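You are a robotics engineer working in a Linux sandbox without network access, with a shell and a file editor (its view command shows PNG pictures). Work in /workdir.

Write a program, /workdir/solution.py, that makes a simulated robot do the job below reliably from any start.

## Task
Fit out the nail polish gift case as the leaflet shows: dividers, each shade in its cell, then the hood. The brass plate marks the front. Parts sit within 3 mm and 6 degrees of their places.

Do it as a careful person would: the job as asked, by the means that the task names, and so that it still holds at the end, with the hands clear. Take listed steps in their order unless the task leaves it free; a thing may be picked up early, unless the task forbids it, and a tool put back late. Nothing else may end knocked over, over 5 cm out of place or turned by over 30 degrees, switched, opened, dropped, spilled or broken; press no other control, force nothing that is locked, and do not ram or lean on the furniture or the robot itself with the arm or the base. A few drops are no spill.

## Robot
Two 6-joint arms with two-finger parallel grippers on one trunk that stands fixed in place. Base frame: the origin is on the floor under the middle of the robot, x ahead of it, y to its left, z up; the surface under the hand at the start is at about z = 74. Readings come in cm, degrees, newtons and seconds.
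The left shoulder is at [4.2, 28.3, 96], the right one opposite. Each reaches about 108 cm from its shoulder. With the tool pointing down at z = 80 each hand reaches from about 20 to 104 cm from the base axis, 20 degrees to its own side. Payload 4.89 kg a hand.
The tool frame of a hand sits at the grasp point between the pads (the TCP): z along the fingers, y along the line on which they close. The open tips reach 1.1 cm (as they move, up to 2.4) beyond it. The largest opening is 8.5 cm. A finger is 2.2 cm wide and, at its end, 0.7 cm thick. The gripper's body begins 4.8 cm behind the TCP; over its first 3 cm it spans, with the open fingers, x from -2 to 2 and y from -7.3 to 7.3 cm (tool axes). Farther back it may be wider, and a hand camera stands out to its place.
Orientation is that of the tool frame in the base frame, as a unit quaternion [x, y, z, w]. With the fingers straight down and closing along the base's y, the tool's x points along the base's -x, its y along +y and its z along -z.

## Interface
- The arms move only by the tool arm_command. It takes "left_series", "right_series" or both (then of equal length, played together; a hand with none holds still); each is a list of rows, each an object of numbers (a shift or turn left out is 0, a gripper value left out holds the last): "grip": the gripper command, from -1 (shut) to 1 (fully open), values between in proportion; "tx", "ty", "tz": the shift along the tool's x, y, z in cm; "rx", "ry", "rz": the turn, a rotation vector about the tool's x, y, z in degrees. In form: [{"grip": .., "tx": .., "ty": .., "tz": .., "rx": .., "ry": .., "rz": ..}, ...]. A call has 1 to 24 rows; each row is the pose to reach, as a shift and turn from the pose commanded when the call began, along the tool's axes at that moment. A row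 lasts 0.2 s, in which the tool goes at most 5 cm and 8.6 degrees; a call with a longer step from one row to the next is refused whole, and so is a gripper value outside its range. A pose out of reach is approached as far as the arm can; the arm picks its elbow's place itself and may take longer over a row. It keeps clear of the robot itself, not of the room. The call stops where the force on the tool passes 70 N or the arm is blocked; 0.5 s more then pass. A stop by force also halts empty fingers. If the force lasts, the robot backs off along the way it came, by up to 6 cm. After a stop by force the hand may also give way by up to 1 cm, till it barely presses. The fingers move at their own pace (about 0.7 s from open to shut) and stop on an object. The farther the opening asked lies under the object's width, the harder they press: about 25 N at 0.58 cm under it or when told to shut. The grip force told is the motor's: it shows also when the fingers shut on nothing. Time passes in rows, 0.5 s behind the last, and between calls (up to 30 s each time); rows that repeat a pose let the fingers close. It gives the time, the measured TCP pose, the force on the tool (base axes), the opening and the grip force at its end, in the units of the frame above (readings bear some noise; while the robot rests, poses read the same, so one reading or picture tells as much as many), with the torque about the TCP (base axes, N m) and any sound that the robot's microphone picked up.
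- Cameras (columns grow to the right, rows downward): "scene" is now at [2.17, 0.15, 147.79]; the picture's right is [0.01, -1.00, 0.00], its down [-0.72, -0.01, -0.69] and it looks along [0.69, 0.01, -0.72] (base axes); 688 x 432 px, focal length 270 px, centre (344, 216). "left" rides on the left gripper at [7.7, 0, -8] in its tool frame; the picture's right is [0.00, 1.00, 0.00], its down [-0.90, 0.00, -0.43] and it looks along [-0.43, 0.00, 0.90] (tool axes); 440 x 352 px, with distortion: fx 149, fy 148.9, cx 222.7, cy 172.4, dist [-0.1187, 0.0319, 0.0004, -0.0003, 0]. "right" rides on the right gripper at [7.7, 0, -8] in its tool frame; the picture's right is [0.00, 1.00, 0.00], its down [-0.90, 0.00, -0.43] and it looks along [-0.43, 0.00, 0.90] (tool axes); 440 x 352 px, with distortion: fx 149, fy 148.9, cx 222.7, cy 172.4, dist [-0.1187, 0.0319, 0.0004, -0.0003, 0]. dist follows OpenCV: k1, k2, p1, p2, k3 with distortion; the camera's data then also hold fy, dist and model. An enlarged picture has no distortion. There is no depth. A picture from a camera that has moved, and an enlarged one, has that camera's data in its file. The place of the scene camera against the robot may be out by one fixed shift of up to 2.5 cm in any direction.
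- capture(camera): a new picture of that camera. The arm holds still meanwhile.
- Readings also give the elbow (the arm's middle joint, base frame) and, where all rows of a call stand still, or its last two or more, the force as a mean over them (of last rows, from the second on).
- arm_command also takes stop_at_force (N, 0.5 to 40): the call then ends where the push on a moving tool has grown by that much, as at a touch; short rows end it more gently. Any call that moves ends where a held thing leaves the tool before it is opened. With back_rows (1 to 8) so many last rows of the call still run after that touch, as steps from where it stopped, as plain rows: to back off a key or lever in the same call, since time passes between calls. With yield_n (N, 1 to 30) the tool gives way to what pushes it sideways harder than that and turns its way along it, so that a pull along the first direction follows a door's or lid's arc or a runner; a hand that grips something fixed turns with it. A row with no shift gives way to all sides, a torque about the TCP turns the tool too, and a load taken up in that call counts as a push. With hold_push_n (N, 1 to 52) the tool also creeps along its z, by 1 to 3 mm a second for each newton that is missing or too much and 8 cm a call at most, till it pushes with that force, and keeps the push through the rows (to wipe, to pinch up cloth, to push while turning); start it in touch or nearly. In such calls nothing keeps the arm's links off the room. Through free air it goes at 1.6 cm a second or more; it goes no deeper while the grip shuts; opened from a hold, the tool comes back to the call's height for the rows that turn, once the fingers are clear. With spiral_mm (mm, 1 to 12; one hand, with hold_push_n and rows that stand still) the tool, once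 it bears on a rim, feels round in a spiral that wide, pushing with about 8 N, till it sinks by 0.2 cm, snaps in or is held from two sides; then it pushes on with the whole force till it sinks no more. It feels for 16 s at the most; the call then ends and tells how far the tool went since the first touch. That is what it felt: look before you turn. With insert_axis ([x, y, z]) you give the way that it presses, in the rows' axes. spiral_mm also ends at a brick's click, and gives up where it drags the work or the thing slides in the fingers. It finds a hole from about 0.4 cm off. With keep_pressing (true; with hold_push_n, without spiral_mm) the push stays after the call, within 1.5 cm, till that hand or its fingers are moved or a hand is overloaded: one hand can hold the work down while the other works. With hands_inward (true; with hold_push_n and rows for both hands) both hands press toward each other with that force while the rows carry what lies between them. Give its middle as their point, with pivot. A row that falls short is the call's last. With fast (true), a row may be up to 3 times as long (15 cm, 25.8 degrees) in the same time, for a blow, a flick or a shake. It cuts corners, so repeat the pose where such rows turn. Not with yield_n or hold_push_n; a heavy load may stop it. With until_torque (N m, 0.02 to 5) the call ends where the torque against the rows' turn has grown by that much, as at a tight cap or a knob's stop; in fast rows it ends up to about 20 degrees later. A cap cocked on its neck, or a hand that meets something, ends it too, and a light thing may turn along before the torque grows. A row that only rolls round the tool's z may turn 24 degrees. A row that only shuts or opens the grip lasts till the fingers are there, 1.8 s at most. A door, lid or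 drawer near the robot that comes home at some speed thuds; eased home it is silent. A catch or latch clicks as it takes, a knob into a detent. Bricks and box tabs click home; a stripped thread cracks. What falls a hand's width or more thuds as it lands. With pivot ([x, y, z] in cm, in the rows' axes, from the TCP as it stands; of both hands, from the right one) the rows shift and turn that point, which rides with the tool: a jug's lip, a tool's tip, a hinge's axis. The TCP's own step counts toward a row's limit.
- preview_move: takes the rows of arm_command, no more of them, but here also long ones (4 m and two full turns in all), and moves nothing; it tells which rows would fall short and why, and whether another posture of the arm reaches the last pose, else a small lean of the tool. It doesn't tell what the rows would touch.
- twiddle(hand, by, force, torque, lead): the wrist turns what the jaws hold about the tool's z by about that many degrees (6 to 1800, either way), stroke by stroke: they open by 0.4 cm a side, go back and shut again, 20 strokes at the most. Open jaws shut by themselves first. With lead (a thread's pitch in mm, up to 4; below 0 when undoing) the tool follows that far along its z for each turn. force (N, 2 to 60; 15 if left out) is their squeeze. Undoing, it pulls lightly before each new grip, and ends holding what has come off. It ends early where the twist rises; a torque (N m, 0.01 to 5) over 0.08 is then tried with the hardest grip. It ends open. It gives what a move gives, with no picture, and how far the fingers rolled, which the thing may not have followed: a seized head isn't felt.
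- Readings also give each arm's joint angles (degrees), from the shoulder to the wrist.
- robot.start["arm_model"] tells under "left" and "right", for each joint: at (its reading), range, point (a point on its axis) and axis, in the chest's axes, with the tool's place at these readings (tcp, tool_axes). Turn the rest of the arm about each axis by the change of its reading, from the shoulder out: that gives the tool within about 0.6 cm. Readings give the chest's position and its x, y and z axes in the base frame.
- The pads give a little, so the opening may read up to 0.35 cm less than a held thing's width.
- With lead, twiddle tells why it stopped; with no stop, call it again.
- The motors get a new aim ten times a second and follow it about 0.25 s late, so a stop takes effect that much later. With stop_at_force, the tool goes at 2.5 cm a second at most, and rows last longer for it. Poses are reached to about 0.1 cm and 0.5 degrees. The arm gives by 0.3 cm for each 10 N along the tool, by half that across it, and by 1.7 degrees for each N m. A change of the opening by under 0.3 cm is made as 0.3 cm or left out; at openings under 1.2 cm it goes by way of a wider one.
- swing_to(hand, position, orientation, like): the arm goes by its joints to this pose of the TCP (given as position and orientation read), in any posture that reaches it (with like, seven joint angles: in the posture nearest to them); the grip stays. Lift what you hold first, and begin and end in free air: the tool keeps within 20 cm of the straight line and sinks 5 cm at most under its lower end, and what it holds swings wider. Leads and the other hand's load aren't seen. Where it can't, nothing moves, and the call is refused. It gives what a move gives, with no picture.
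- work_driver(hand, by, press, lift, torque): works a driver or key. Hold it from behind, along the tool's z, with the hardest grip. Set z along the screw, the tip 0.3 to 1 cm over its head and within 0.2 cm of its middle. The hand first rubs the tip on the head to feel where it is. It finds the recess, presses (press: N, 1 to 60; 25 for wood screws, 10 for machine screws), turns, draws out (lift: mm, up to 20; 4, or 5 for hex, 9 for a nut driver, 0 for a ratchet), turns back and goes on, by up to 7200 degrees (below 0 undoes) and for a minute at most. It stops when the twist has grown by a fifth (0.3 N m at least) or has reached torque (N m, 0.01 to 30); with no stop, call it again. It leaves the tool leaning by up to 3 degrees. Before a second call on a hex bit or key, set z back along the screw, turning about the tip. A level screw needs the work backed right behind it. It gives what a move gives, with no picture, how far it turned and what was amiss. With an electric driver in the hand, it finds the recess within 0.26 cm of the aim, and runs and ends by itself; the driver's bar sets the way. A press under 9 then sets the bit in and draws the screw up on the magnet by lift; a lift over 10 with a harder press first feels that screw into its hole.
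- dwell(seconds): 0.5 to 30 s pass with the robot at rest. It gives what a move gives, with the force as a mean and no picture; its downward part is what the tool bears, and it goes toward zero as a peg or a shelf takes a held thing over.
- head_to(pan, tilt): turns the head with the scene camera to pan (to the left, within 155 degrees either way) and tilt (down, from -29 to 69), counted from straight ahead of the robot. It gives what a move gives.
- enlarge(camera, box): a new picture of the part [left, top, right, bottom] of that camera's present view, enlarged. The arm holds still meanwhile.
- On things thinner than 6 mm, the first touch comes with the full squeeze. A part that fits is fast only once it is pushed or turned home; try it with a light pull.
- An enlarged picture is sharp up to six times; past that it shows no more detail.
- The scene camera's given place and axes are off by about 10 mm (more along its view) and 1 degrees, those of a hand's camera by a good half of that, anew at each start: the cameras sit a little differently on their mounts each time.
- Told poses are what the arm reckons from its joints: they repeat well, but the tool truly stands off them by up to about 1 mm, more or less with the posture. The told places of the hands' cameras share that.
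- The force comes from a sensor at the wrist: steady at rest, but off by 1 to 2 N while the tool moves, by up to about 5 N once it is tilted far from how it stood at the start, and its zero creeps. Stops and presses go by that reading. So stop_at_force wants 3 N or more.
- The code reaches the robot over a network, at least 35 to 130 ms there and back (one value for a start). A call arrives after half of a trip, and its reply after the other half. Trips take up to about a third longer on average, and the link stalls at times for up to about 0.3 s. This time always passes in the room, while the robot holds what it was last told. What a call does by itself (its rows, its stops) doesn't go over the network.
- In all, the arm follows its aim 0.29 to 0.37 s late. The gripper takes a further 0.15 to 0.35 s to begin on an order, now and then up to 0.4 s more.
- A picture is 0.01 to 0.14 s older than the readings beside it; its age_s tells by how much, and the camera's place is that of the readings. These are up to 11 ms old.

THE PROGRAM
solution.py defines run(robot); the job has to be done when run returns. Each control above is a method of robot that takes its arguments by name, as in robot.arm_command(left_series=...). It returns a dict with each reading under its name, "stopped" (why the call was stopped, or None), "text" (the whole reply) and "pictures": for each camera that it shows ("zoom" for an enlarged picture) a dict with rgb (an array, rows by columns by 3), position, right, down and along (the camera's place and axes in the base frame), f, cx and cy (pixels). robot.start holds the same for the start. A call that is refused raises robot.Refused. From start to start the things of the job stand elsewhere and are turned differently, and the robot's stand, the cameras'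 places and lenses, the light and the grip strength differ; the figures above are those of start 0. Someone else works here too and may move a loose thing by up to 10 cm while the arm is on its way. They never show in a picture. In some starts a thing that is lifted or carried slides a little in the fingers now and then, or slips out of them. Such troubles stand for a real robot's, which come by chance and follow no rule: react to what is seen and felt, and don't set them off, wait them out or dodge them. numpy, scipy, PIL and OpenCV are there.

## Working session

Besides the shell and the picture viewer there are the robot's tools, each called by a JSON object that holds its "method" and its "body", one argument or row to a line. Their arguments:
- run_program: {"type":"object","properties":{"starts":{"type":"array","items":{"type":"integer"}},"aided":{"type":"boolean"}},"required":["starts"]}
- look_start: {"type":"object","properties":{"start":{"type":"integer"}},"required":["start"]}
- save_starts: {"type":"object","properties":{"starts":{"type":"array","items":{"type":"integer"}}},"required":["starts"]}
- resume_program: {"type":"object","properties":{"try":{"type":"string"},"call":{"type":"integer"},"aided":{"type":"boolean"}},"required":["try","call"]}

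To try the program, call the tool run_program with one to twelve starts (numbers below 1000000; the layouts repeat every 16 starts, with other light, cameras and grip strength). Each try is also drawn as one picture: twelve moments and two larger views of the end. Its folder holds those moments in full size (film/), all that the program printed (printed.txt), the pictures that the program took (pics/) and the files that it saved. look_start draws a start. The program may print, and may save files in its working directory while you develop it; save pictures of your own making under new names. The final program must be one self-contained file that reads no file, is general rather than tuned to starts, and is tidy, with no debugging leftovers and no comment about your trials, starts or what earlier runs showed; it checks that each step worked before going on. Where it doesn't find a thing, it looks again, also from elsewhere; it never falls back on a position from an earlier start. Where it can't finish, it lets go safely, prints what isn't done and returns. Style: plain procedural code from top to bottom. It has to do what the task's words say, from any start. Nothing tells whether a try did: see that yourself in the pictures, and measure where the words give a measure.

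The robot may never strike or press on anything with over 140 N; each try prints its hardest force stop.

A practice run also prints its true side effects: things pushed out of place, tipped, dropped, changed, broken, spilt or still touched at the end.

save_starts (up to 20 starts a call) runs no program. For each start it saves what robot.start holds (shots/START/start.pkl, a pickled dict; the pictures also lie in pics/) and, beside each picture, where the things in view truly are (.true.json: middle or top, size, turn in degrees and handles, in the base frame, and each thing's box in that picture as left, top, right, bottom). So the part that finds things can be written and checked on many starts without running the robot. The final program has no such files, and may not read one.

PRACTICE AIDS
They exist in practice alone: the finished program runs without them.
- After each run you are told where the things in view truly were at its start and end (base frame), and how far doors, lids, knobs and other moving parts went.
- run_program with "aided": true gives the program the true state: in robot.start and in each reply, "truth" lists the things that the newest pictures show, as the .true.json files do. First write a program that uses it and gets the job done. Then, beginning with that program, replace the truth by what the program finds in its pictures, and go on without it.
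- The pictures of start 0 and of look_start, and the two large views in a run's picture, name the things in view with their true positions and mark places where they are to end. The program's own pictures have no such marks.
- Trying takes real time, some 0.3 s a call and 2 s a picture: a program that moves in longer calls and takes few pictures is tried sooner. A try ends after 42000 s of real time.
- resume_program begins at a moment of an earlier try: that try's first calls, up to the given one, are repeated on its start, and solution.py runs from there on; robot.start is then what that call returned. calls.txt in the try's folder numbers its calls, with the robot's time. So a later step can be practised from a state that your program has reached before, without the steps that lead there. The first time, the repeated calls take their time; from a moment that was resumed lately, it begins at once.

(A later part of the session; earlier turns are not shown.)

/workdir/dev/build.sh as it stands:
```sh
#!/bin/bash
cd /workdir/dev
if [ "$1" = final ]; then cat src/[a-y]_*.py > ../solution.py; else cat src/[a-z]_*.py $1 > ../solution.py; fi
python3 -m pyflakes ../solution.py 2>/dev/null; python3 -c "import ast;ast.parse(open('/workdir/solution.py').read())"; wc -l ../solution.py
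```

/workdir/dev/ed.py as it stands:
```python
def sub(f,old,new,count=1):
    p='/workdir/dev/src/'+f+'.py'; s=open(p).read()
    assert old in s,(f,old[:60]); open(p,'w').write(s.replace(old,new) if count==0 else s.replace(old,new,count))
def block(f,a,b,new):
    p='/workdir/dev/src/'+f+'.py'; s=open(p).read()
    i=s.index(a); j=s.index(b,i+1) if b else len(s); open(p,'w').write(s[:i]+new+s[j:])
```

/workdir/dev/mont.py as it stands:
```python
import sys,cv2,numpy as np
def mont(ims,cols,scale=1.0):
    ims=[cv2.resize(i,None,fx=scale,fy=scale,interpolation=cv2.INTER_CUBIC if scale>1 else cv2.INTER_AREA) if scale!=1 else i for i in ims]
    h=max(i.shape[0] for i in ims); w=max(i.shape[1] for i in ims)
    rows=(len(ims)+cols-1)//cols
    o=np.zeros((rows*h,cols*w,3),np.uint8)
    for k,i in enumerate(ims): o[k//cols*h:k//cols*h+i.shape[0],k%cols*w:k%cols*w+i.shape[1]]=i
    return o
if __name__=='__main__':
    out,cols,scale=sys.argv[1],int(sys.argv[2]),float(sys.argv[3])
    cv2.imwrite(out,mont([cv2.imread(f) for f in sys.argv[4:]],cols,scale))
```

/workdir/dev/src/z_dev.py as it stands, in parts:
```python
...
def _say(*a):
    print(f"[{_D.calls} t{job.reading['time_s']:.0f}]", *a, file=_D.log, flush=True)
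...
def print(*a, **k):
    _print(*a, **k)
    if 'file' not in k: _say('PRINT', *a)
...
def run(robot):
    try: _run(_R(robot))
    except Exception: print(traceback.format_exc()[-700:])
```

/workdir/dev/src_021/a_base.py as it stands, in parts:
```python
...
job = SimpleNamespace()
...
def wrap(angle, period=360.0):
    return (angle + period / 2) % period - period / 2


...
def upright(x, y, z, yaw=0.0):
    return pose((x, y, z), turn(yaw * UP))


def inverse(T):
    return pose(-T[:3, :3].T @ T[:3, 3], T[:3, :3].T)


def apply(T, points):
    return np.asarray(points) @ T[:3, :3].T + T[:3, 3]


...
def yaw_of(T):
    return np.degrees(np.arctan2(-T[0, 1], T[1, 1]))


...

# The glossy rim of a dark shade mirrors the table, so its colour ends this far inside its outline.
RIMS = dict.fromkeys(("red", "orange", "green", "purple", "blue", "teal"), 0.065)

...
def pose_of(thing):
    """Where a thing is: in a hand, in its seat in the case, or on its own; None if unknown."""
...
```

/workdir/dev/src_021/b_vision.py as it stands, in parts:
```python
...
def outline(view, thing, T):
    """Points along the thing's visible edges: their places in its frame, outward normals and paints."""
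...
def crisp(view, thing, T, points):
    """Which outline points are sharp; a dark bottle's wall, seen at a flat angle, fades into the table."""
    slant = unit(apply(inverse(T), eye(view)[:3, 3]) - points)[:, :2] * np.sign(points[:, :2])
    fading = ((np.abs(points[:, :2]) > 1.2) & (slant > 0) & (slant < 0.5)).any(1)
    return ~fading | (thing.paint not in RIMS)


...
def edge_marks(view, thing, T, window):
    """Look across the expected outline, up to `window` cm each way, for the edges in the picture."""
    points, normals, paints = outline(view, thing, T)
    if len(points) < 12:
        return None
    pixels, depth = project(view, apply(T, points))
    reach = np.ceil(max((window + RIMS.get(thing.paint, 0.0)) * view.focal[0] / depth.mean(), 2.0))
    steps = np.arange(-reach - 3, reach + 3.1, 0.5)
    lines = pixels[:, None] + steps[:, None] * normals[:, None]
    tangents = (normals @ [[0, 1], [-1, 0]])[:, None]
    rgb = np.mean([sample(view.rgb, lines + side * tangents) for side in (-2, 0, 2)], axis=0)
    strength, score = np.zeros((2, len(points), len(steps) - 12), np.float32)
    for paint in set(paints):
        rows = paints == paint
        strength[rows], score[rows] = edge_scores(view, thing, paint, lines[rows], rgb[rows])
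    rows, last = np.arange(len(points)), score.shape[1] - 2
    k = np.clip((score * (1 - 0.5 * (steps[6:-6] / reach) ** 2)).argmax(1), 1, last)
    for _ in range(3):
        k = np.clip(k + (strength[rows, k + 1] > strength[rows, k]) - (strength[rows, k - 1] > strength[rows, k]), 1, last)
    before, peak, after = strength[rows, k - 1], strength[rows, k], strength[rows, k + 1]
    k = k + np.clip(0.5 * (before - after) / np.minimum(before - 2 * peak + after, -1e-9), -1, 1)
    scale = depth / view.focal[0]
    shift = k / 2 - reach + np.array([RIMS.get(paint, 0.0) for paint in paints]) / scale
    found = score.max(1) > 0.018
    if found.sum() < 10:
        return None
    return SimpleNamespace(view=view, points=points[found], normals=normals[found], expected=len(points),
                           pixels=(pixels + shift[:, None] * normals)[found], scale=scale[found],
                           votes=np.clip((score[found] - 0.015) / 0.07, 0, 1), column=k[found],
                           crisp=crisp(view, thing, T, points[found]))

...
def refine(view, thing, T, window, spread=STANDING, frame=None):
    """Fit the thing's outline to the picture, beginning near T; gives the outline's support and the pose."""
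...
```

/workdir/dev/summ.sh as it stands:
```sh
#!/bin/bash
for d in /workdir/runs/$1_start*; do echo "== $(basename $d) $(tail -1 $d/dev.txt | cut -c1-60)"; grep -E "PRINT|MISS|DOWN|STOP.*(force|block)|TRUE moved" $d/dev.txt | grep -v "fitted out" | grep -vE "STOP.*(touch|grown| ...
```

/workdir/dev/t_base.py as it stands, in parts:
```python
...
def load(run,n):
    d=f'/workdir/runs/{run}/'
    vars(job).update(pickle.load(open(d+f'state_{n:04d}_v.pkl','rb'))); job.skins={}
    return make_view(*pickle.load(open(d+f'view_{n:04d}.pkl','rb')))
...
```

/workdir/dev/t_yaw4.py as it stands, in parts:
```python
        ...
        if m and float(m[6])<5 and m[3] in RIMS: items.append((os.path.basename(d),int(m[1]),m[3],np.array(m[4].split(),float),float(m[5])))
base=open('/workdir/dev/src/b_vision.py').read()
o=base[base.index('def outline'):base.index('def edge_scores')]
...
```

```bash
cd /workdir/dev && cat > e.py <<'EOF'
from ed import *
sub('b_vision','''    reach = np.ceil(max((window + RIMS.get(thing.paint, 0.0)) * view.focal[0] / depth.mean(), 2.0))
''','''    rim = RIM * (thing.paint in DARK_SHADES and thing.seat is None)
    reach = np.ceil(max((window + rim) * view.focal[0] / depth.mean(), 2.0))
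''')
sub('b_vision','''np.array([RIMS.get(paint, 0.0) for paint in paints]) / scale''','''rim * (paints == thing.paint) / scale''')
sub('b_vision','''(thing.paint not in RIMS)''','''(thing.paint not in DARK_SHADES)''')
sub('a_base','''# The glossy rim of a dark shade mirrors the table, so its colour ends this far inside its outline.
RIMS = dict.fromkeys(("red", "orange", "green", "purple", "blue", "teal"), 0.065)''','''# Outside the case the glossy rim of a dark shade mirrors the table, so its colour ends inside its outline.
DARK_SHADES, RIM = ("red", "orange", "green", "purple", "blue", "teal"), 0.065''')
EOF
python3 e.py && grep -n RIMS src/*.py; cat > t.py <<'EOF'
from t_base import *
from multiprocessing import Pool
items=pickle.load(open('tw.pkl','rb'))
def f(it):
    run,n,c,e,t=it
    v=load(run,n); th=job.things[c+' polish']; T=pose_of(th); out=[]
    for k in (0,-6,6):
        s,S=refine(v,th,T@upright(0,0,0,k),0.5)
        out+=[yaw_of(inverse(T)@S)-t,s]
    return out
with Pool(2) as P: R=np.array(P.map(f,items))
for k in range(3):
    print(k,np.percentile(abs(R[:,2*k]),[50,80,90,95,99,100]),'share',np.percentile(R[:,2*k+1],[0,10,50]),'bias',R[:,2*k].mean())
EOF
OMP_NUM_THREADS=1 python3 t.py; sed -n '/\[214 t403\]/,/\[255 t495\]/p' ../runs/023_start35/dev.txt | grep -vE "refine|scan" | cut -c1-190 | head -40
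```

```text
0 [0.32 0.51 0.63 0.99 1.33 1.36] share [0.44 0.61 0.78] bias 0.04978208209718356
1 [0.32 0.5  0.69 1.2  1.36 2.52] share [0.44 0.62 0.78] bias 0.01550695808034791
2 [0.29 0.51 0.63 1.05 1.42 2.04] share [0.45 0.61 0.78] bias 0.09512599530471356
[214 t403] PRINT green polish: the right hand was stopped: stopped in row 6 (right hand): the held thing left the tool; the commanded pose is now the measured one
[214 t403] BEGIN green polish None
[214 t403]   plan green polish right [ 61.39 -12.87  81.31] yaw -105.14 tilt 0.01 cost 0.36 w 1.5 stroke None
[217 t407]    TRUE moved green polish bottle [ 55.4 -14.3  75.9] 104.0 90 from [ 61.4 -12.8  77.7]
[217 t407]      fallen v217 0.54 [ 55.44 -14.27  75.95] [ 0.71 -0.7  -0.  ]
[217 t407]   sight right green polish True [ 59.06 -13.28  75.96] yaw 15.18 tilt 89.88
[217 t407]   plan green polish left [ 57.27 -13.76  76.47] yaw 15.29 tilt 0.00 cost 0.81 w 3.84 stroke None
[222 t420]      fallen v222 0.69 [ 55.44 -14.33  75.91] [ 0.7  -0.71 -0.01]
[222 t420]      fallen v222 0.69 [ 55.44 -14.33  75.91] [ 0.7  -0.71 -0.01]
[222 t420]   sight left green polish True [ 59.07 -13.39  75.94] yaw 14.05 tilt 89.54
[222 t420]   plan green polish left [ 57.28 -13.85  76.46] yaw 14.51 tilt 0.00 cost 0.01 w 3.84 stroke None
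[224 t424]    TRUE moved green polish bottle [ 61.5 -12.   75.9] 111.0 90 from [ 55.4 -14.3  75.9]
[224 t424]      fallen v224 0.00 [ 55.62 -14.28  75.51] [1. 0. 0.]
[224 t424]      fallen v224 0.11 [ 59.69 -10.99  75.52] [ 1. -0. -0.]
[226 t424]      fallen v226 0.71 [ 61.58 -12.    75.92] [ 0.71 -0.7  -0.03]
[226 t424]      fallen v226 0.71 [ 61.58 -11.99  75.92] [ 0.71 -0.7  -0.03]
[226 t424]   sight left green polish True [ 65.06 -10.62  76.04] yaw 19.63 tilt 88.11
[226 t424] PRINT green polish: it has moved
[231 t432] ROUND green polish [ 65.1 -10.6]; white polish [ 94.4 -24. ]; pink polish [59.9  6.9]; teal polish [102.6   4.8]; blue polish [83.5 17.3]; purple polish [67.8  0.4]; hood [ 84.4 -
[231 t432] BEGIN green polish None
[231 t432]   plan green polish right [ 63.34 -11.3   76.46] yaw 21.49 tilt 0.00 cost 1.11 w 3.84 stroke None
[234 t439]      fallen v234 0.69 [ 61.56 -11.98  75.91] [ 0.71 -0.71 -0.01]
[234 t439]      fallen v234 0.70 [ 61.56 -11.98  75.91] [ 0.71 -0.71 -0.01]
[234 t439]   sight right green polish True [ 65.05 -10.61  75.97] yaw 20.69 tilt 89.16
[234 t439]   plan green polish right [ 63.33 -11.28  76.46] yaw 21.52 tilt 0.00 cost 0.0 w 3.84 stroke None
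[236 t443]      fallen v236 0.66 [ 61.6  -11.95  75.93] [ 0.7  -0.71 -0.03]
[236 t443]      fallen v236 0.66 [ 61.6  -11.95  75.93] [ 0.7  -0.71 -0.02]
[236 t443]   sight right green polish True [ 65.09 -10.58  76.02] yaw 19.95 tilt 88.53
[238 t445]    STOP arm_command stopped in row 20 (right hand): the force on the tool changed by as much as was asked; the commanded [[0.6, -0.2, 0.7]]
[238 t450]   touch 0.35 [0.6, -0.2, 0.7] [ 63.33 -11.32  76.04] yaw 21.56 tilt 0.34
[240 t452]   closed 3.72 35.8 [0.3, -0.4, 0.1]
[241 t455] BEGIN green polish right
[246 t471]   closed 1.51 35.8 [-1.8, -0.6, 0.1]
[248 t475] PASSED green polish [58.09 -2.63 93.38] yaw -54.61 tilt 45.44 [[0.4, -0.7, 0.5], [-0.1, -0.2, -0.2]]
[253 t490]    STOP arm_command stopped in row 11 (left hand): the force on the tool changed by as much as was asked; the commanded  [[-0.6, -0.3, 1.8]]
[253 t493]   touch 1.4 [-0.6, -0.3, 1.8] [62.09 -5.03 81.25] yaw 135.23 tilt 0.47
[255 t495] DOWN green polish [62.   -5.   74.01] yaw -0.00 tilt 0.00
```

```bash
cd /workdir/dev && cat > e.py <<'EOF'
from ed import *
sub('z_dev',"""    except Exception: print(traceback.format_exc()[-700:])""","""    except Exception: print(traceback.format_exc()[-700:])
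    ts = robot.capture(camera='scene').get('truth')
    if ts:
        c = [t for t in ts if t['name'] == 'gift case'][0]; C = upright(*c['centre'][:2], 74, c['yaw']); out = []
        for p in job.parts:
            mine = [t for t in ts if p.kind in t['name'] and (p.kind == 'hood' or t['name'].startswith({'rose': 'pink'}.get(p.paint, p.paint)))]
            goal = apply(C @ p.home, [0, 0, {'divider': 1.5, 'bottle': 3.73, 'hood': 4.4}[p.kind]])
            if not mine: out.append((0, 0, p.name + '?')); continue
            t = min(mine, key=lambda t: np.linalg.norm(goal - t['centre']))
            out.append((round(float(np.linalg.norm(goal - t['centre'])), 2), round(abs(wrap(t['yaw'] - c['yaw'], 90))) + t['tilt'], p.name))
        _say('SCORE', max(out), max(out, key=lambda o: o[1]), [o[2] for o in out if o[2][-1] == '?'])""")
EOF
python3 e.py && ./build.sh && sed -i 's/cut -c1-60/cut -c1-130/' summ.sh; cd ../runs; grep -hE "PRINT hood" */dev.txt | cut -c1-110 | sed 's/^\[[^]]*\]//' | sort | uniq -c; grep -lE "SEAT hood" */dev.txt | wc -l; grep -A14 "PRINT hood: the" 013_start33/dev.txt | grep -E "TRUE|PRINT" | head -5 | cut -c1-160; rm -rf 00[2-9]_* 01[0-1]_*
```

```text
1879 ../solution.py
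      1  PRINT hood: it does not go into its seat
      1  PRINT hood: it has moved
      7  PRINT hood: it is not where it was
     12  PRINT hood: the case is not where it was
      1  PRINT hood: the fingers did not shut on it
      1  PRINT hood: the right hand was stopped: stopped in row 10 (right hand): the held thing left the too
      1  PRINT hood: the right hand was stopped: stopped in row 7 (right hand): the held thing left the tool
33
[345 t643] PRINT hood: the right hand was stopped: stopped in row 10 (right hand): the held thing left the tool; the commanded pose is now the measured one
[347 t647]    TRUE moved clear hood [ 46.8 -14.2  78.4] -96.0 160 from [ 62.3 -31.5  78.4]
[354 t654] PRINT hood: it is not where it was
[406 t727] PRINT hood: the fingers did not shut on it
[410 t729] PRINT hood: it is not where it was
```

{"method": "run_program", "body": {
  "starts": [46,47,48,49,50,51,52,53,54,55,56,57],
  "aided": true
}}

```text
start 46: the program ran to its end; ended at 706 s after 379 calls; force stops 0; side effects: none; picture: runs/024_start46/film.png
truly, at the start (base frame, cm): gift case middle [64.2, -6.3, 75.6], turned 29.0 degrees; pink divider middle [70.5, -27.0, 76.1], turned -90.0 degrees; pink divider middle [74.5, -27.0, 76.1], turned -90.0 degrees; cream divider middle [78.5, -27.0, 76.1], turned -90.0 degrees; cream divider middle [82.5, -27.0, 76.1], turned -90.0 degrees; red polish bottle middle [78.3, -12.4, 77.7], turned -153.0 degrees; orange polish bottle middle [69.8, 26.2, 77.7], turned -105.0 degrees; yellow polish bottle middle [78.8, 7.8, 77.7], turned -71.0 degrees; pink polish bottle middle [79.8, 1.0, 77.7], turned 41.0 degrees; white polish bottle middle [77.6, 14.5, 77.7], turned -27.0 degrees; green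 polish bottle middle [91.0, -3.7, 77.7], turned -76.0 degrees; purple polish bottle middle [89.1, -11.5, 77.7], turned 21.0 degrees; blue polish bottle middle [81.1, -6.0, 77.7], turned -69.0 degrees; teal polish bottle middle [53.4, 9.4, 77.7], turned 156.0 degrees; clear hood middle [72.4, -46.1, 78.4], turned -136.0 degrees
truly, at the end (base frame, cm): gift case middle [64.1, -6.3, 75.6], turned 29.0 degrees; pink divider middle [63.2, -4.7, 76.1], turned 29.0 degrees; pink divider middle [65.0, -7.9, 76.1], turned -151.0 degrees; cream divider middle [65.7, -5.4, 76.1], turned -61.0 degrees; cream divider middle [62.5, -7.1, 76.1], turned -61.0 degrees; red polish bottle middle [59.1, -4.9, 78.3], turned -150.0 degrees; orange polish bottle middle [62.3, -3.2, 78.3], turned -62.0 degrees; yellow polish bottle middle [65.5, -1.4, 78.3], turned -61.0 degrees; pink polish bottle middle [61.0, -8.1, 78.3], turned 29.0 degrees; white polish bottle middle [64.1, -6.4, 78.3], turned -61.0 degrees; green polish bottle middle [67.3, -4.5, 78.3], turned -61.0 degrees; purple polish bottle middle [62.6, -11.2, 78.3], turned 29.0 degrees; blue polish bottle middle [65.8, -9.5, 78.3], turned -61.0 degrees; teal polish bottle middle [69.0, -7.7, 78.3], turned 119.0 degrees; clear hood middle [64.2, -6.3, 80.6], turned -151.0 degrees
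The gift case is fitted out.

start 47: the program ran to its end; ended at 697 s after 380 calls; force stops 0; side effects: none; picture: runs/024_start47/film.png
truly, at the start (base frame, cm): gift case middle [72.3, 0.3, 75.6], turned -109.0 degrees; pink divider middle [70.5, -17.0, 76.1], turned -90.0 degrees; pink divider middle [74.5, -17.0, 76.1], turned -90.0 degrees; cream divider middle [78.5, -17.0, 76.1], turned -90.0 degrees; cream divider middle [82.5, -17.0, 76.1], turned -90.0 degrees; red polish bottle middle [89.6, 3.6, 77.7], turned 150.0 degrees; orange polish bottle middle [80.3, 11.8, 77.7], turned -81.0 degrees; yellow polish bottle middle [87.0, -11.4, 77.7], turned 137.0 degrees; pink polish bottle middle [57.7, 13.0, 77.7], turned -65.0 degrees; white polish bottle middle [84.4, 6.7, 77.7], turned 99.0 degrees; green polish bottle middle [69.5, 21.6, 77.7], turned -150.0 degrees; purple polish bottle middle [64.8, 15.4, 77.7], turned 99.0 degrees; blue polish bottle middle [57.7, -9.0, 77.7], turned -49.0 degrees; teal polish bottle middle [85.3, 19.8, 77.7], turned -30.0 degrees; clear hood middle [89.8, -37.9, 78.4], turned -163.0 degrees
truly, at the end (base frame, cm): gift case middle [72.3, 0.2, 75.6], turned -109.0 degrees; pink divider middle [74.0, -0.4, 76.1], turned -109.0 degrees; pink divider middle [70.6, 0.8, 76.1], turned -110.0 degrees; cream divider middle [73.0, 1.9, 76.1], turned -19.0 degrees; cream divider middle [71.7, -1.5, 76.1], turned -19.0 degrees; red polish bottle middle [76.9, 2.5, 78.3], turned 160.0 degrees; orange polish bottle middle [75.7, -0.9, 78.3], turned -110.0 degrees; yellow polish bottle middle [74.6, -4.4, 78.3], turned 161.0 degrees; pink polish bottle middle [73.5, 3.7, 78.3], turned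 -110.0 degrees; white polish bottle middle [72.4, 0.2, 78.3], turned 70.0 degrees; green polish bottle middle [71.1, -3.2, 78.3], turned -110.0 degrees; purple polish bottle middle [70.1, 4.9, 78.3], turned 70.0 degrees; blue polish bottle middle [68.9, 1.3, 78.3], turned -19.0 degrees; teal polish bottle middle [67.7, -2.0, 78.3], turned -19.0 degrees; clear hood middle [72.4, 0.2, 80.6], turned 161.0 degrees
left cream divider: the right hand was stopped: stopped in row 5 (right hand): the held thing left the tool; the commanded pose is now the measured one
blue polish: the left hand was stopped: stopped in row 7 (left hand): the held thing left the tool; the commanded pose is now the measured one
The gift case is fitted out.

start 48: the program ran to its end; ended at 866 s after 468 calls; force stops 0; side effects: none; picture: runs/024_start48/film.png
truly, at the start (base frame, cm): gift case middle [63.4, 1.9, 75.6], turned 87.0 degrees; pink divider middle [70.5, -17.0, 76.1], turned -90.0 degrees; pink divider middle [74.5, -17.0, 76.1], turned -90.0 degrees; cream divider middle [78.5, -17.0, 76.1], turned -90.0 degrees; cream divider middle [82.5, -17.0, 76.1], turned -90.0 degrees; red polish bottle middle [84.6, 29.0, 77.7], turned 91.0 degrees; orange polish bottle middle [84.8, -6.5, 77.7], turned 173.0 degrees; yellow polish bottle middle [55.5, -15.3, 77.7], turned -153.0 degrees; pink polish bottle middle [60.2, 28.7, 77.7], turned -23.0 degrees; white polish bottle middle [72.6, 38.8, 77.7], turned -17.0 degrees; green polish bottle middle [76.0, 7.2, 77.7], turned 124.0 degrees; purple polish bottle middle [92.2, 11.1, 77.7], turned -153.0 degrees; blue polish bottle middle [82.5, 21.2, 77.7], turned 107.0 degrees; teal polish bottle middle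 [63.7, 16.8, 77.7], turned 32.0 degrees; clear hood middle [81.4, -37.3, 78.4], turned -133.0 degrees
truly, at the end (base frame, cm): gift case middle [63.3, 1.9, 75.6], turned 87.0 degrees; pink divider middle [61.5, 1.9, 76.1], turned -93.0 degrees; pink divider middle [65.1, 1.8, 76.1], turned -93.0 degrees; cream divider middle [63.4, 3.7, 76.1], turned -3.0 degrees; cream divider middle [63.2, 0.0, 76.1], turned -3.0 degrees; red polish bottle middle [59.4, -1.6, 78.3], turned 87.0 degrees; orange polish bottle middle [59.6, 1.9, 78.3], turned 178.0 degrees; yellow polish bottle middle [59.8, 5.7, 78.3], turned 177.0 degrees; pink polish bottle middle [63.1, -1.8, 78.3], turned -3.0 degrees; white polish bottle middle [63.2, 1.9, 78.3], turned -93.0 degrees; green polish bottle middle [63.4, 5.5, 78.3], turned 89.0 degrees; purple polish bottle middle [66.8, -2.0, 78.3], turned 180.0 degrees; blue polish bottle middle [66.8, 1.7, 78.3], turned 87.0 degrees; teal polish bottle middle [67.0, 5.2, 78.3], turned -3.0 degrees; clear hood middle [63.2, 1.8, 80.6], turned -93.0 degrees
back pink divider: the left hand was stopped: stopped in row 5 (left hand): the held thing left the tool; the commanded pose is now the measured one
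orange polish: it does not go into its seat
white polish: the left hand was stopped: stopped in row 6 (left hand): the held thing left the tool; the commanded pose is now the measured one
The gift case is fitted out.

start 49: the program ran to its end; ended at 681 s after 368 calls; force stops 0; side effects: none; picture: runs/024_start49/film.png
truly, at the start (base frame, cm): gift case middle [74.3, -0.2, 75.6], turned -94.0 degrees; pink divider middle [70.5, -17.0, 76.1], turned -90.0 degrees; pink divider middle [74.5, -17.0, 76.1], turned -90.0 degrees; cream divider middle [78.5, -17.0, 76.1], turned -90.0 degrees; cream divider middle [82.5, -17.0, 76.1], turned -90.0 degrees; red polish bottle middle [85.8, 7.5, 77.7], turned 175.0 degrees; orange polish bottle middle [91.1, -10.4, 77.7], turned 32.0 degrees; yellow polish bottle middle [61.7, -10.2, 77.7], turned 51.0 degrees; pink polish bottle middle [68.9, 16.8, 77.7], turned -3.0 degrees; white polish bottle middle [77.9, 23.3, 77.7], turned -97.0 degrees; green polish bottle middle [61.1, 21.2, 77.7], turned -117.0 degrees; purple polish bottle middle [81.7, 32.0, 77.7], turned 147.0 degrees; blue polish bottle middle [83.8, 38.4, 77.7], turned 26.0 degrees; teal polish bottle middle [74.7, 30.1, 77.7], turned -174.0 degrees; clear hood middle [62.3, -31.5, 78.4], turned -84.0 degrees
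truly, at the end (base frame, cm): gift case middle [74.3, -0.2, 75.6], turned -94.0 degrees; pink divider middle [72.4, -0.1, 76.1], turned -94.0 degrees; pink divider middle [76.1, -0.3, 76.1], turned -94.0 degrees; cream divider middle [74.4, 1.6, 76.1], turned 176.0 degrees; cream divider middle [74.1, -2.1, 76.1], turned -4.0 degrees; red polish bottle middle [78.1, 3.2, 78.3], turned 176.0 degrees; orange polish bottle middle [77.9, -0.6, 78.3], turned -3.0 degrees; yellow polish bottle middle [77.7, -4.1, 78.3], turned 86.0 degrees; pink polish bottle middle [74.5, 3.5, 78.3], turned -4.0 degrees; white polish bottle middle [74.3, -0.1, 78.3], turned -94.0 degrees; green polish bottle middle [74.0, -3.9, 78.3], turned -94.0 degrees; purple polish bottle middle [70.9, 3.6, 78.3], turned 175.0 degrees; blue polish bottle middle [70.7, 0.0, 78.3], turned -4.0 degrees; teal polish bottle middle [70.4, -3.5, 78.3], turned 176.0 degrees; clear hood middle [74.3, -0.1, 80.6], turned -94.0 degrees
The gift case is fitted out.

start 50: the program ran to its end; ended at 665 s after 369 calls; force stops 0; side effects: none; picture: runs/024_start50/film.png
truly, at the start (base frame, cm): gift case middle [75.7, -0.2, 75.6], turned 98.0 degrees; pink divider middle [75.5, -17.0, 76.1], turned -90.0 degrees; pink divider middle [79.5, -17.0, 76.1], turned -90.0 degrees; cream divider middle [83.5, -17.0, 76.1], turned -90.0 degrees; cream divider middle [87.5, -17.0, 76.1], turned -90.0 degrees; red polish bottle middle [74.8, 14.2, 77.7], turned 18.0 degrees; orange polish bottle middle [85.9, 19.1, 77.7], turned -4.0 degrees; yellow polish bottle middle [68.5, -21.3, 77.7], turned -100.0 degrees; pink polish bottle middle [90.3, -1.5, 77.7], turned 100.0 degrees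; white polish bottle middle [89.9, 9.3, 77.7], turned -70.0 degrees; green polish bottle middle [61.9, 16.1, 77.7], turned -7.0 degrees; purple polish bottle middle [67.5, 32.3, 77.7], turned 11.0 degrees; blue polish bottle middle [76.7, 32.0, 77.7], turned -177.0 degrees; teal polish bottle middle [94.5, 25.2, 77.7], turned 84.0 degrees; clear hood middle [79.4, -33.7, 78.4], turned 156.0 degrees
truly, at the end (base frame, cm): gift case middle [75.7, -0.2, 75.6], turned 98.0 degrees; pink divider middle [73.9, -0.4, 76.1], turned -82.0 degrees; pink divider middle [77.5, 0.1, 76.1], turned -82.0 degrees; cream divider middle [75.5, 1.6, 76.1], turned -172.0 degrees; cream divider middle [76.0, -2.0, 76.1], turned 8.0 degrees; red polish bottle middle [72.6, -4.3, 78.3], turned 7.0 degrees; orange polish bottle middle [72.1, -0.8, 78.3], turned 7.0 degrees; yellow polish bottle middle [71.6, 3.0, 78.3], turned -82.0 degrees; pink polish bottle middle [76.2, -3.8, 78.3], turned 97.0 degrees; white polish bottle middle [75.7, -0.2, 78.3], turned -81.0 degrees; green polish bottle middle [75.1, 3.4, 78.3], turned 7.0 degrees; purple polish bottle middle [79.9, -3.3, 78.3], turned 7.0 degrees; blue polish bottle middle [79.3, 0.2, 78.3], turned -172.0 degrees; teal polish bottle middle [78.8, 4.0, 78.3], turned 98.0 degrees; clear hood middle [75.7, -0.2, 80.6], turned -172.0 degrees
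The gift case is fitted out.

start 51: the program ran to its end; ended at 702 s after 374 calls; force stops 0; side effects: none; picture: runs/024_start51/film.png
truly, at the start (base frame, cm): gift case middle [77.5, -15.5, 75.6], turned 172.0 degrees; pink divider middle [70.5, -32.0, 76.1], turned -90.0 degrees; pink divider middle [74.5, -32.0, 76.1], turned -90.0 degrees; cream divider middle [78.5, -32.0, 76.1], turned -90.0 degrees; cream divider middle [82.5, -32.0, 76.1], turned -90.0 degrees; red polish bottle middle [79.3, 0.8, 77.7], turned -103.0 degrees; orange polish bottle middle [67.9, 6.7, 77.7], turned 50.0 degrees; yellow polish bottle middle [74.7, 9.5, 77.7], turned 167.0 degrees; pink polish bottle middle [59.8, 7.0, 77.7], turned 144.0 degrees; white polish bottle middle [93.3, -23.8, 77.7], turned -118.0 degrees; green polish bottle middle [61.4, -12.8, 77.7], turned 150.0 degrees; purple polish bottle middle [67.6, 0.5, 77.7], turned -17.0 degrees; blue polish bottle middle [83.2, 17.2, 77.7], turned -129.0 degrees; teal polish bottle middle [102.1, 4.6, 77.7], turned -72.0 degrees; clear hood middle [84.6, -51.1, 78.4], turned -66.0 degrees
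truly, at the end (base frame, cm): gift case middle [77.5, -15.5, 75.6], turned 172.0 degrees; pink divider middle [77.3, -17.2, 76.1], turned -8.0 degrees; pink divider middle [77.8, -13.6, 76.1], turned -8.0 degrees; cream divider middle [75.7, -15.2, 76.1], turned -98.0 degrees; cream divider middle [79.4, -15.7, 76.1], turned -98.0 degrees; red polish bottle middle [80.6, -19.5, 78.3], turned -98.0 degrees; orange polish bottle middle [77.1, -19.0, 78.3], turned 83.0 degrees; yellow polish bottle middle [73.4, -18.6, 78.3], turned 172.0 degrees; pink polish bottle middle [81.1, -15.9, 78.3], turned 172.0 degrees; white polish bottle middle [77.5, -15.4, 78.3], turned -99.0 degrees; green polish bottle middle [73.9, -14.9, 78.3], turned 173.0 degrees; purple polish bottle middle [81.6, -12.3, 78.3], turned -8.0 degrees; blue polish bottle middle [78.1, -11.9, 78.3], turned -98.0 degrees; teal polish bottle middle [74.5, -11.3, 78.3], turned -98.0 degrees; clear hood middle [77.5, -15.5, 80.6], turned -98.0 degrees
The gift case is fitted out.

start 52: the program ran to its end; ended at 1143 s after 624 calls; force stops 0; side effects: none; picture: runs/024_start52/film.png
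truly, at the start (base frame, cm): gift case middle [78.7, -4.0, 75.6], turned 77.0 degrees; pink divider middle [75.5, -22.0, 76.1], turned -90.0 degrees; pink divider middle [79.5, -22.0, 76.1], turned -90.0 degrees; cream divider middle [83.5, -22.0, 76.1], turned -90.0 degrees; cream divider middle [87.5, -22.0, 76.1], turned -90.0 degrees; red polish bottle middle [58.7, 2.9, 77.7], turned -15.0 degrees; orange polish bottle middle [97.5, -10.3, 77.7], turned 140.0 degrees; yellow polish bottle middle [55.6, -12.1, 77.7], turned -161.0 degrees; pink polish bottle middle [95.4, 23.8, 77.7], turned 58.0 degrees; white polish bottle middle [82.7, 10.9, 77.7], turned -50.0 degrees; green polish bottle middle [73.5, 9.9, 77.7], turned -138.0 degrees; purple polish bottle middle [80.1, 30.8, 77.7], turned 35.0 degrees; blue polish bottle middle [94.1, -25.1, 77.7], turned 15.0 degrees; teal polish bottle middle [80.0, 23.9, 77.7], turned -54.0 degrees; clear hood middle [74.7, -43.0, 78.4], turned 139.0 degrees
truly, at the end (base frame, cm): gift case middle [78.7, -4.0, 75.6], turned 77.0 degrees; pink divider middle [76.9, -3.5, 76.1], turned -103.0 degrees; pink divider middle [80.5, -4.4, 76.1], turned -103.0 degrees; cream divider middle [79.1, -2.2, 76.1], turned -13.0 degrees; cream divider middle [78.2, -5.7, 76.1], turned -13.0 degrees; red polish bottle middle [74.3, -6.6, 78.3], turned -14.0 degrees; orange polish bottle middle [75.1, -3.1, 78.3], turned 167.0 degrees; yellow polish bottle middle [75.9, 0.4, 78.3], turned -14.0 degrees; pink polish bottle middle [77.8, -7.4, 78.3], turned -13.0 degrees; white polish bottle middle [78.7, -4.0, 78.3], turned 167.0 degrees; green polish bottle middle [79.6, -0.5, 78.3], turned -103.0 degrees; purple polish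 bottle middle [81.3, -8.3, 78.3], turned 167.0 degrees; blue polish bottle middle [82.2, -4.7, 78.3], turned -13.0 degrees; teal polish bottle middle [83.0, -1.2, 78.3], turned -14.0 degrees; clear hood middle [75.7, -23.9, 79.3], turned 147.0 degrees
yellow polish: the right hand was stopped: stopped in row 7 (right hand): the held thing left the tool; the commanded pose is now the measured one
white polish: the left hand was stopped: stopped in row 5 (left hand): the held thing left the tool; the commanded pose is now the measured one
white polish: the fingers did not shut on it
purple polish: the left hand was stopped: stopped in row 5 (left hand): the held thing left the tool; the commanded pose is now the measured one
hood: the right hand was stopped: stopped in row 11 (right hand): the held thing left the tool; the commanded pose is now the measured one
hood: it is not where it was
hood: it is not where it was
hood: it is not where it was
hood: it is not where it was
hood: it is not where it was
hood: it is not where it was
hood: it is not where it was
hood: it is not where it was
hood: it is not where it was
hood: it is not where it was
hood: it is not where it was
Not done: hood

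start 53: the program ran to its end; ended at 695 s after 391 calls; force stops 0; side effects: none; picture: runs/024_start53/film.png
truly, at the start (base frame, cm): gift case middle [70.2, -13.5, 75.6], turned 168.0 degrees; pink divider middle [80.5, -32.0, 76.1], turned -90.0 degrees; pink divider middle [84.5, -32.0, 76.1], turned -90.0 degrees; cream divider middle [88.5, -32.0, 76.1], turned -90.0 degrees; cream divider middle [92.5, -32.0, 76.1], turned -90.0 degrees; red polish bottle middle [94.7, 8.5, 77.7], turned -3.0 degrees; orange polish bottle middle [77.9, 19.4, 77.7], turned -155.0 degrees; yellow polish bottle middle [98.1, 2.3, 77.7], turned -120.0 degrees; pink polish bottle middle [91.1, -7.7, 77.7], turned 71.0 degrees; white polish bottle middle [86.9, 2.0, 77.7], turned 4.0 degrees; green polish bottle middle [82.5, -9.2, 77.7], turned 178.0 degrees; purple polish bottle middle [92.9, -14.9, 77.7], turned 157.0 degrees; blue polish bottle middle [87.2, 16.3, 77.7], turned -119.0 degrees; teal polish bottle middle [93.1, 16.8, 77.7], turned 150.0 degrees; clear hood middle [66.6, -38.5, 78.4], turned -161.0 degrees
truly, at the end (base frame, cm): gift case middle [70.2, -13.5, 75.6], turned 167.0 degrees; pink divider middle [69.8, -15.2, 76.1], turned -13.0 degrees; pink divider middle [70.6, -11.7, 76.1], turned -12.0 degrees; cream divider middle [68.4, -13.0, 76.1], turned -103.0 degrees; cream divider middle [72.0, -13.8, 76.1], turned -103.0 degrees; red polish bottle middle [72.9, -17.8, 78.3], turned -12.0 degrees; orange polish bottle middle [69.4, -17.0, 78.3], turned 167.0 degrees; yellow polish bottle middle [65.9, -16.2, 78.3], turned -103.0 degrees; pink polish bottle middle [73.8, -14.2, 78.3], turned 78.0 degrees; white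 polish bottle middle [70.2, -13.5, 78.3], turned -12.0 degrees; green polish bottle middle [66.6, -12.7, 78.3], turned 168.0 degrees; purple polish bottle middle [74.5, -10.7, 78.3], turned 168.0 degrees; blue polish bottle middle [71.0, -10.0, 78.3], turned -102.0 degrees; teal polish bottle middle [67.6, -9.2, 78.3], turned 77.0 degrees; clear hood middle [70.3, -13.5, 80.6], turned 168.0 degrees
The gift case is fitted out.

start 54: the program ran to its end; ended at 710 s after 384 calls; force stops 0; side effects: none; picture: runs/024_start54/film.png
truly, at the start (base frame, cm): gift case middle [83.6, -8.5, 75.6], turned -11.0 degrees; pink divider middle [80.5, -27.0, 76.1], turned -90.0 degrees; pink divider middle [84.5, -27.0, 76.1], turned -90.0 degrees; cream divider middle [88.5, -27.0, 76.1], turned -90.0 degrees; cream divider middle [92.5, -27.0, 76.1], turned -90.0 degrees; red polish bottle middle [58.8, 12.0, 77.7], turned 121.0 degrees; orange polish bottle middle [71.5, 17.9, 77.7], turned 77.0 degrees; yellow polish bottle middle [74.0, -26.5, 77.7], turned -138.0 degrees; pink polish bottle middle [65.2, 5.8, 77.7], turned 115.0 degrees; white polish bottle middle [90.9, 15.9, 77.7], turned -58.0 degrees; green polish bottle middle [97.4, 11.3, 77.7], turned 14.0 degrees; purple polish bottle middle [99.6, -8.6, 77.7], turned -1.0 degrees; blue polish bottle middle [69.6, -8.3, 77.7], turned -161.0 degrees; teal polish bottle middle [82.7, 4.2, 77.7], turned -2.0 degrees; clear hood middle [78.5, -51.8, 78.4], turned 140.0 degrees
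truly, at the end (base frame, cm): gift case middle [83.7, -8.5, 75.6], turned -11.0 degrees; pink divider middle [83.4, -10.3, 76.1], turned -10.0 degrees; pink divider middle [84.0, -6.7, 76.1], turned -11.0 degrees; cream divider middle [85.5, -8.8, 76.1], turned -101.0 degrees; cream divider middle [81.9, -8.2, 76.1], turned -101.0 degrees; red polish bottle middle [80.8, -4.2, 78.3], turned 169.0 degrees; orange polish bottle middle [84.3, -5.0, 78.3], turned 78.0 degrees; yellow polish bottle middle [87.9, -5.6, 78.3], turned 169.0 degrees; pink polish bottle middle [80.1, -7.8, 78.3], turned 79.0 degrees; white polish bottle middle [83.7, -8.6, 78.3], turned -101.0 degrees; green polish bottle middle [87.2, -9.2, 78.3], turned -11.0 degrees; purple polish bottle middle [79.4, -11.5, 78.3], turned -11.0 degrees; blue polish bottle middle [83.1, -12.1, 78.3], turned 169.0 degrees; teal polish bottle middle [86.6, -12.8, 78.3], turned -12.0 degrees; clear hood middle [83.6, -8.6, 80.6], turned 169.0 degrees
The gift case is fitted out.

start 55: the program ran to its end; ended at 404 s after 230 calls; force stops 0; side effects: none; picture: runs/024_start55/film.png
truly, at the start (base frame, cm): gift case middle [68.8, -5.7, 75.6], turned 119.0 degrees; pink divider middle [80.5, -22.0, 76.1], turned -90.0 degrees; pink divider middle [84.5, -22.0, 76.1], turned -90.0 degrees; cream divider middle [88.5, -22.0, 76.1], turned -90.0 degrees; cream divider middle [92.5, -22.0, 76.1], turned -90.0 degrees; red polish bottle middle [101.8, 8.7, 77.7], turned 84.0 degrees; orange polish bottle middle [74.5, 24.1, 77.7], turned 66.0 degrees; yellow polish bottle middle [91.2, 12.7, 77.7], turned -157.0 degrees; pink polish bottle middle [81.2, 20.0, 77.7],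 turned 20.0 degrees; white polish bottle middle [94.9, 24.0, 77.7], turned 125.0 degrees; green polish bottle middle [92.2, -6.0, 77.7], turned 92.0 degrees; purple polish bottle middle [85.5, 31.2, 77.7], turned -146.0 degrees; blue polish bottle middle [89.1, 2.0, 77.7], turned 32.0 degrees; teal polish bottle middle [98.3, -4.9, 77.7], turned -90.0 degrees; clear hood middle [94.5, -38.1, 78.4], turned 109.0 degrees
truly, at the end (base frame, cm): gift case middle [68.8, -5.7, 75.6], turned 119.0 degrees; pink divider middle [67.3, -6.6, 76.1], turned -61.0 degrees; pink divider middle [70.4, -4.8, 76.1], turned -61.0 degrees; cream divider middle [88.5, -22.0, 76.1], turned -90.0 degrees; cream divider middle [69.7, -7.3, 76.1], turned 29.0 degrees; red polish bottle middle [101.8, 8.7, 77.7], turned 84.0 degrees; orange polish bottle middle [74.5, 24.1, 77.7], turned 66.0 degrees; yellow polish bottle middle [91.2, 12.7, 77.7], turned -157.0 degrees; pink polish bottle middle [81.2, 20.0, 77.7], turned 20.0 degrees; white polish bottle middle [94.9, 24.0, 77.7], turned 125.0 degrees; green polish bottle middle [92.2, -6.0, 77.7], turned 92.0 degrees; purple polish bottle middle [85.5, 31.2, 77.7], turned -146.0 degrees; blue polish bottle middle [89.1, 2.0, 77.7], turned 32.0 degrees; teal polish bottle middle [98.3, -4.9, 77.7], turned -90.0 degrees; clear hood middle [94.5, -38.1, 78.4], turned 109.0 degrees
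right cream divider: it is not where it was
right cream divider: the fingers did not shut on it
right cream divider: the fingers did not shut on it
right cream divider: the fingers did not shut on it
right cream divider: the fingers did not shut on it
right cream divider: the fingers did not shut on it
right cream divider: the fingers did not shut on it
right cream divider: the fingers did not shut on it
right cream divider: the fingers did not shut on it
right cream divider: the fingers did not shut on it
right cream divider: the fingers did not shut on it
right cream divider: the fingers did not shut on it
Not done: right cream divider, yellow polish, orange polish, red polish, green polish, white polish, pink polish, teal polish, blue polish, purple polish, hood

start 56: the program ran to its end; ended at 708 s after 374 calls; force stops 0; side effects: none; picture: runs/024_start56/film.png
truly, at the start (base frame, cm): gift case middle [80.4, 0.6, 75.6], turned -90.0 degrees; pink divider middle [75.5, -17.0, 76.1], turned -90.0 degrees; pink divider middle [79.5, -17.0, 76.1], turned -90.0 degrees; cream divider middle [83.5, -17.0, 76.1], turned -90.0 degrees; cream divider middle [87.5, -17.0, 76.1], turned -90.0 degrees; red polish bottle middle [82.0, 18.8, 77.7], turned 120.0 degrees; orange polish bottle middle [78.4, 27.0, 77.7], turned -168.0 degrees; yellow polish bottle middle [97.6, 1.2, 77.7], turned 101.0 degrees; pink polish bottle middle [62.7, 4.1, 77.7], turned -32.0 degrees; white polish bottle middle [96.7, 16.7, 77.7], turned -154.0 degrees; green polish bottle middle [89.7, 18.1, 77.7], turned 146.0 degrees; purple polish bottle middle [91.4, 2.9, 77.7], turned 121.0 degrees; blue polish bottle middle [74.4, 19.2, 77.7], turned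 -70.0 degrees; teal polish bottle middle [68.7, -7.1, 77.7], turned -50.0 degrees; clear hood middle [94.9, -38.8, 78.4], turned 147.0 degrees
truly, at the end (base frame, cm): gift case middle [80.4, 0.5, 75.6], turned -90.0 degrees; pink divider middle [82.2, 0.5, 76.1], turned -90.0 degrees; pink divider middle [78.6, 0.6, 76.1], turned -91.0 degrees; cream divider middle [80.4, -1.2, 76.1], turned 0.0 degrees; cream divider middle [80.4, 2.4, 76.1], turned 179.0 degrees; red polish bottle middle [84.0, 4.2, 78.3], turned 90.0 degrees; orange polish bottle middle [84.0, 0.5, 78.3], turned 180.0 degrees; yellow polish bottle middle [83.9, -3.1, 78.3], turned 90.0 degrees; pink polish bottle middle [80.4, 4.2, 78.3], turned -1.0 degrees; white polish bottle middle [80.4, 0.5, 78.3], turned 180.0 degrees; green polish bottle middle [80.3, -3.1, 78.3], turned 180.0 degrees; purple polish bottle middle [76.9, 4.2, 78.3], turned 89.0 degrees; blue polish bottle middle [76.7, 0.5, 78.3], turned -90.0 degrees; teal polish bottle middle [76.7, -3.0, 78.3], turned -89.0 degrees; clear hood middle [80.4, 0.5, 80.6], turned 180.0 degrees
The gift case is fitted out.

start 57: the program ran to its end; ended at 702 s after 379 calls; force stops 0; side effects: none; picture: runs/024_start57/film.png
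truly, at the start (base frame, cm): gift case middle [52.8, -28.2, 75.6], turned 100.0 degrees; pink divider middle [65.5, -32.0, 76.1], turned -90.0 degrees; pink divider middle [69.5, -32.0, 76.1], turned -90.0 degrees; cream divider middle [73.5, -32.0, 76.1], turned -90.0 degrees; cream divider middle [77.5, -32.0, 76.1], turned -90.0 degrees; red polish bottle middle [62.2, 9.8, 77.7], turned -103.0 degrees; orange polish bottle middle [75.1, 16.7, 77.7], turned -178.0 degrees; yellow polish bottle middle [68.1, 18.6, 77.7], turned 126.0 degrees; pink polish bottle middle [57.2, -8.0, 77.7], turned -20.0 degrees; white polish bottle middle [85.8, 1.9, 77.7], turned 75.0 degrees; green polish bottle middle [84.9, -30.2, 77.7], turned 37.0 degrees; purple polish bottle middle [71.5, -3.1, 77.7], turned 68.0 degrees; blue polish bottle middle [75.7, -11.5, 77.7], turned 43.0 degrees; teal polish bottle middle [64.3, -6.7, 77.7], turned -110.0 degrees; clear hood middle [78.2, -51.0, 78.4], turned -98.0 degrees
truly, at the end (base frame, cm): gift case middle [52.7, -28.2, 75.6], turned 100.0 degrees; pink divider middle [50.9, -28.6, 76.1], turned -80.0 degrees; pink divider middle [54.5, -27.9, 76.1], turned -80.0 degrees; cream divider middle [52.4, -26.4, 76.1], turned -169.0 degrees; cream divider middle [53.1, -30.0, 76.1], turned 11.0 degrees; red polish bottle middle [49.7, -32.5, 78.3], turned -78.0 degrees; orange polish bottle middle [49.2, -29.0, 78.3], turned -169.0 degrees; yellow polish bottle middle [48.5, -25.3, 78.3], turned 100.0 degrees; pink polish bottle middle [53.4, -31.8, 78.3], turned 11.0 degrees; white polish bottle middle [52.7, -28.2, 78.3], turned 100.0 degrees; green polish bottle middle [52.0, -24.6, 78.3], turned 11.0 degrees; purple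 polish bottle middle [57.0, -31.1, 78.3], turned 101.0 degrees; blue polish bottle middle [56.4, -27.5, 78.3], turned 12.0 degrees; teal polish bottle middle [55.5, -23.9, 78.3], turned -79.0 degrees; clear hood middle [52.7, -28.3, 80.6], turned -80.0 degrees
The gift case is fitted out.
```

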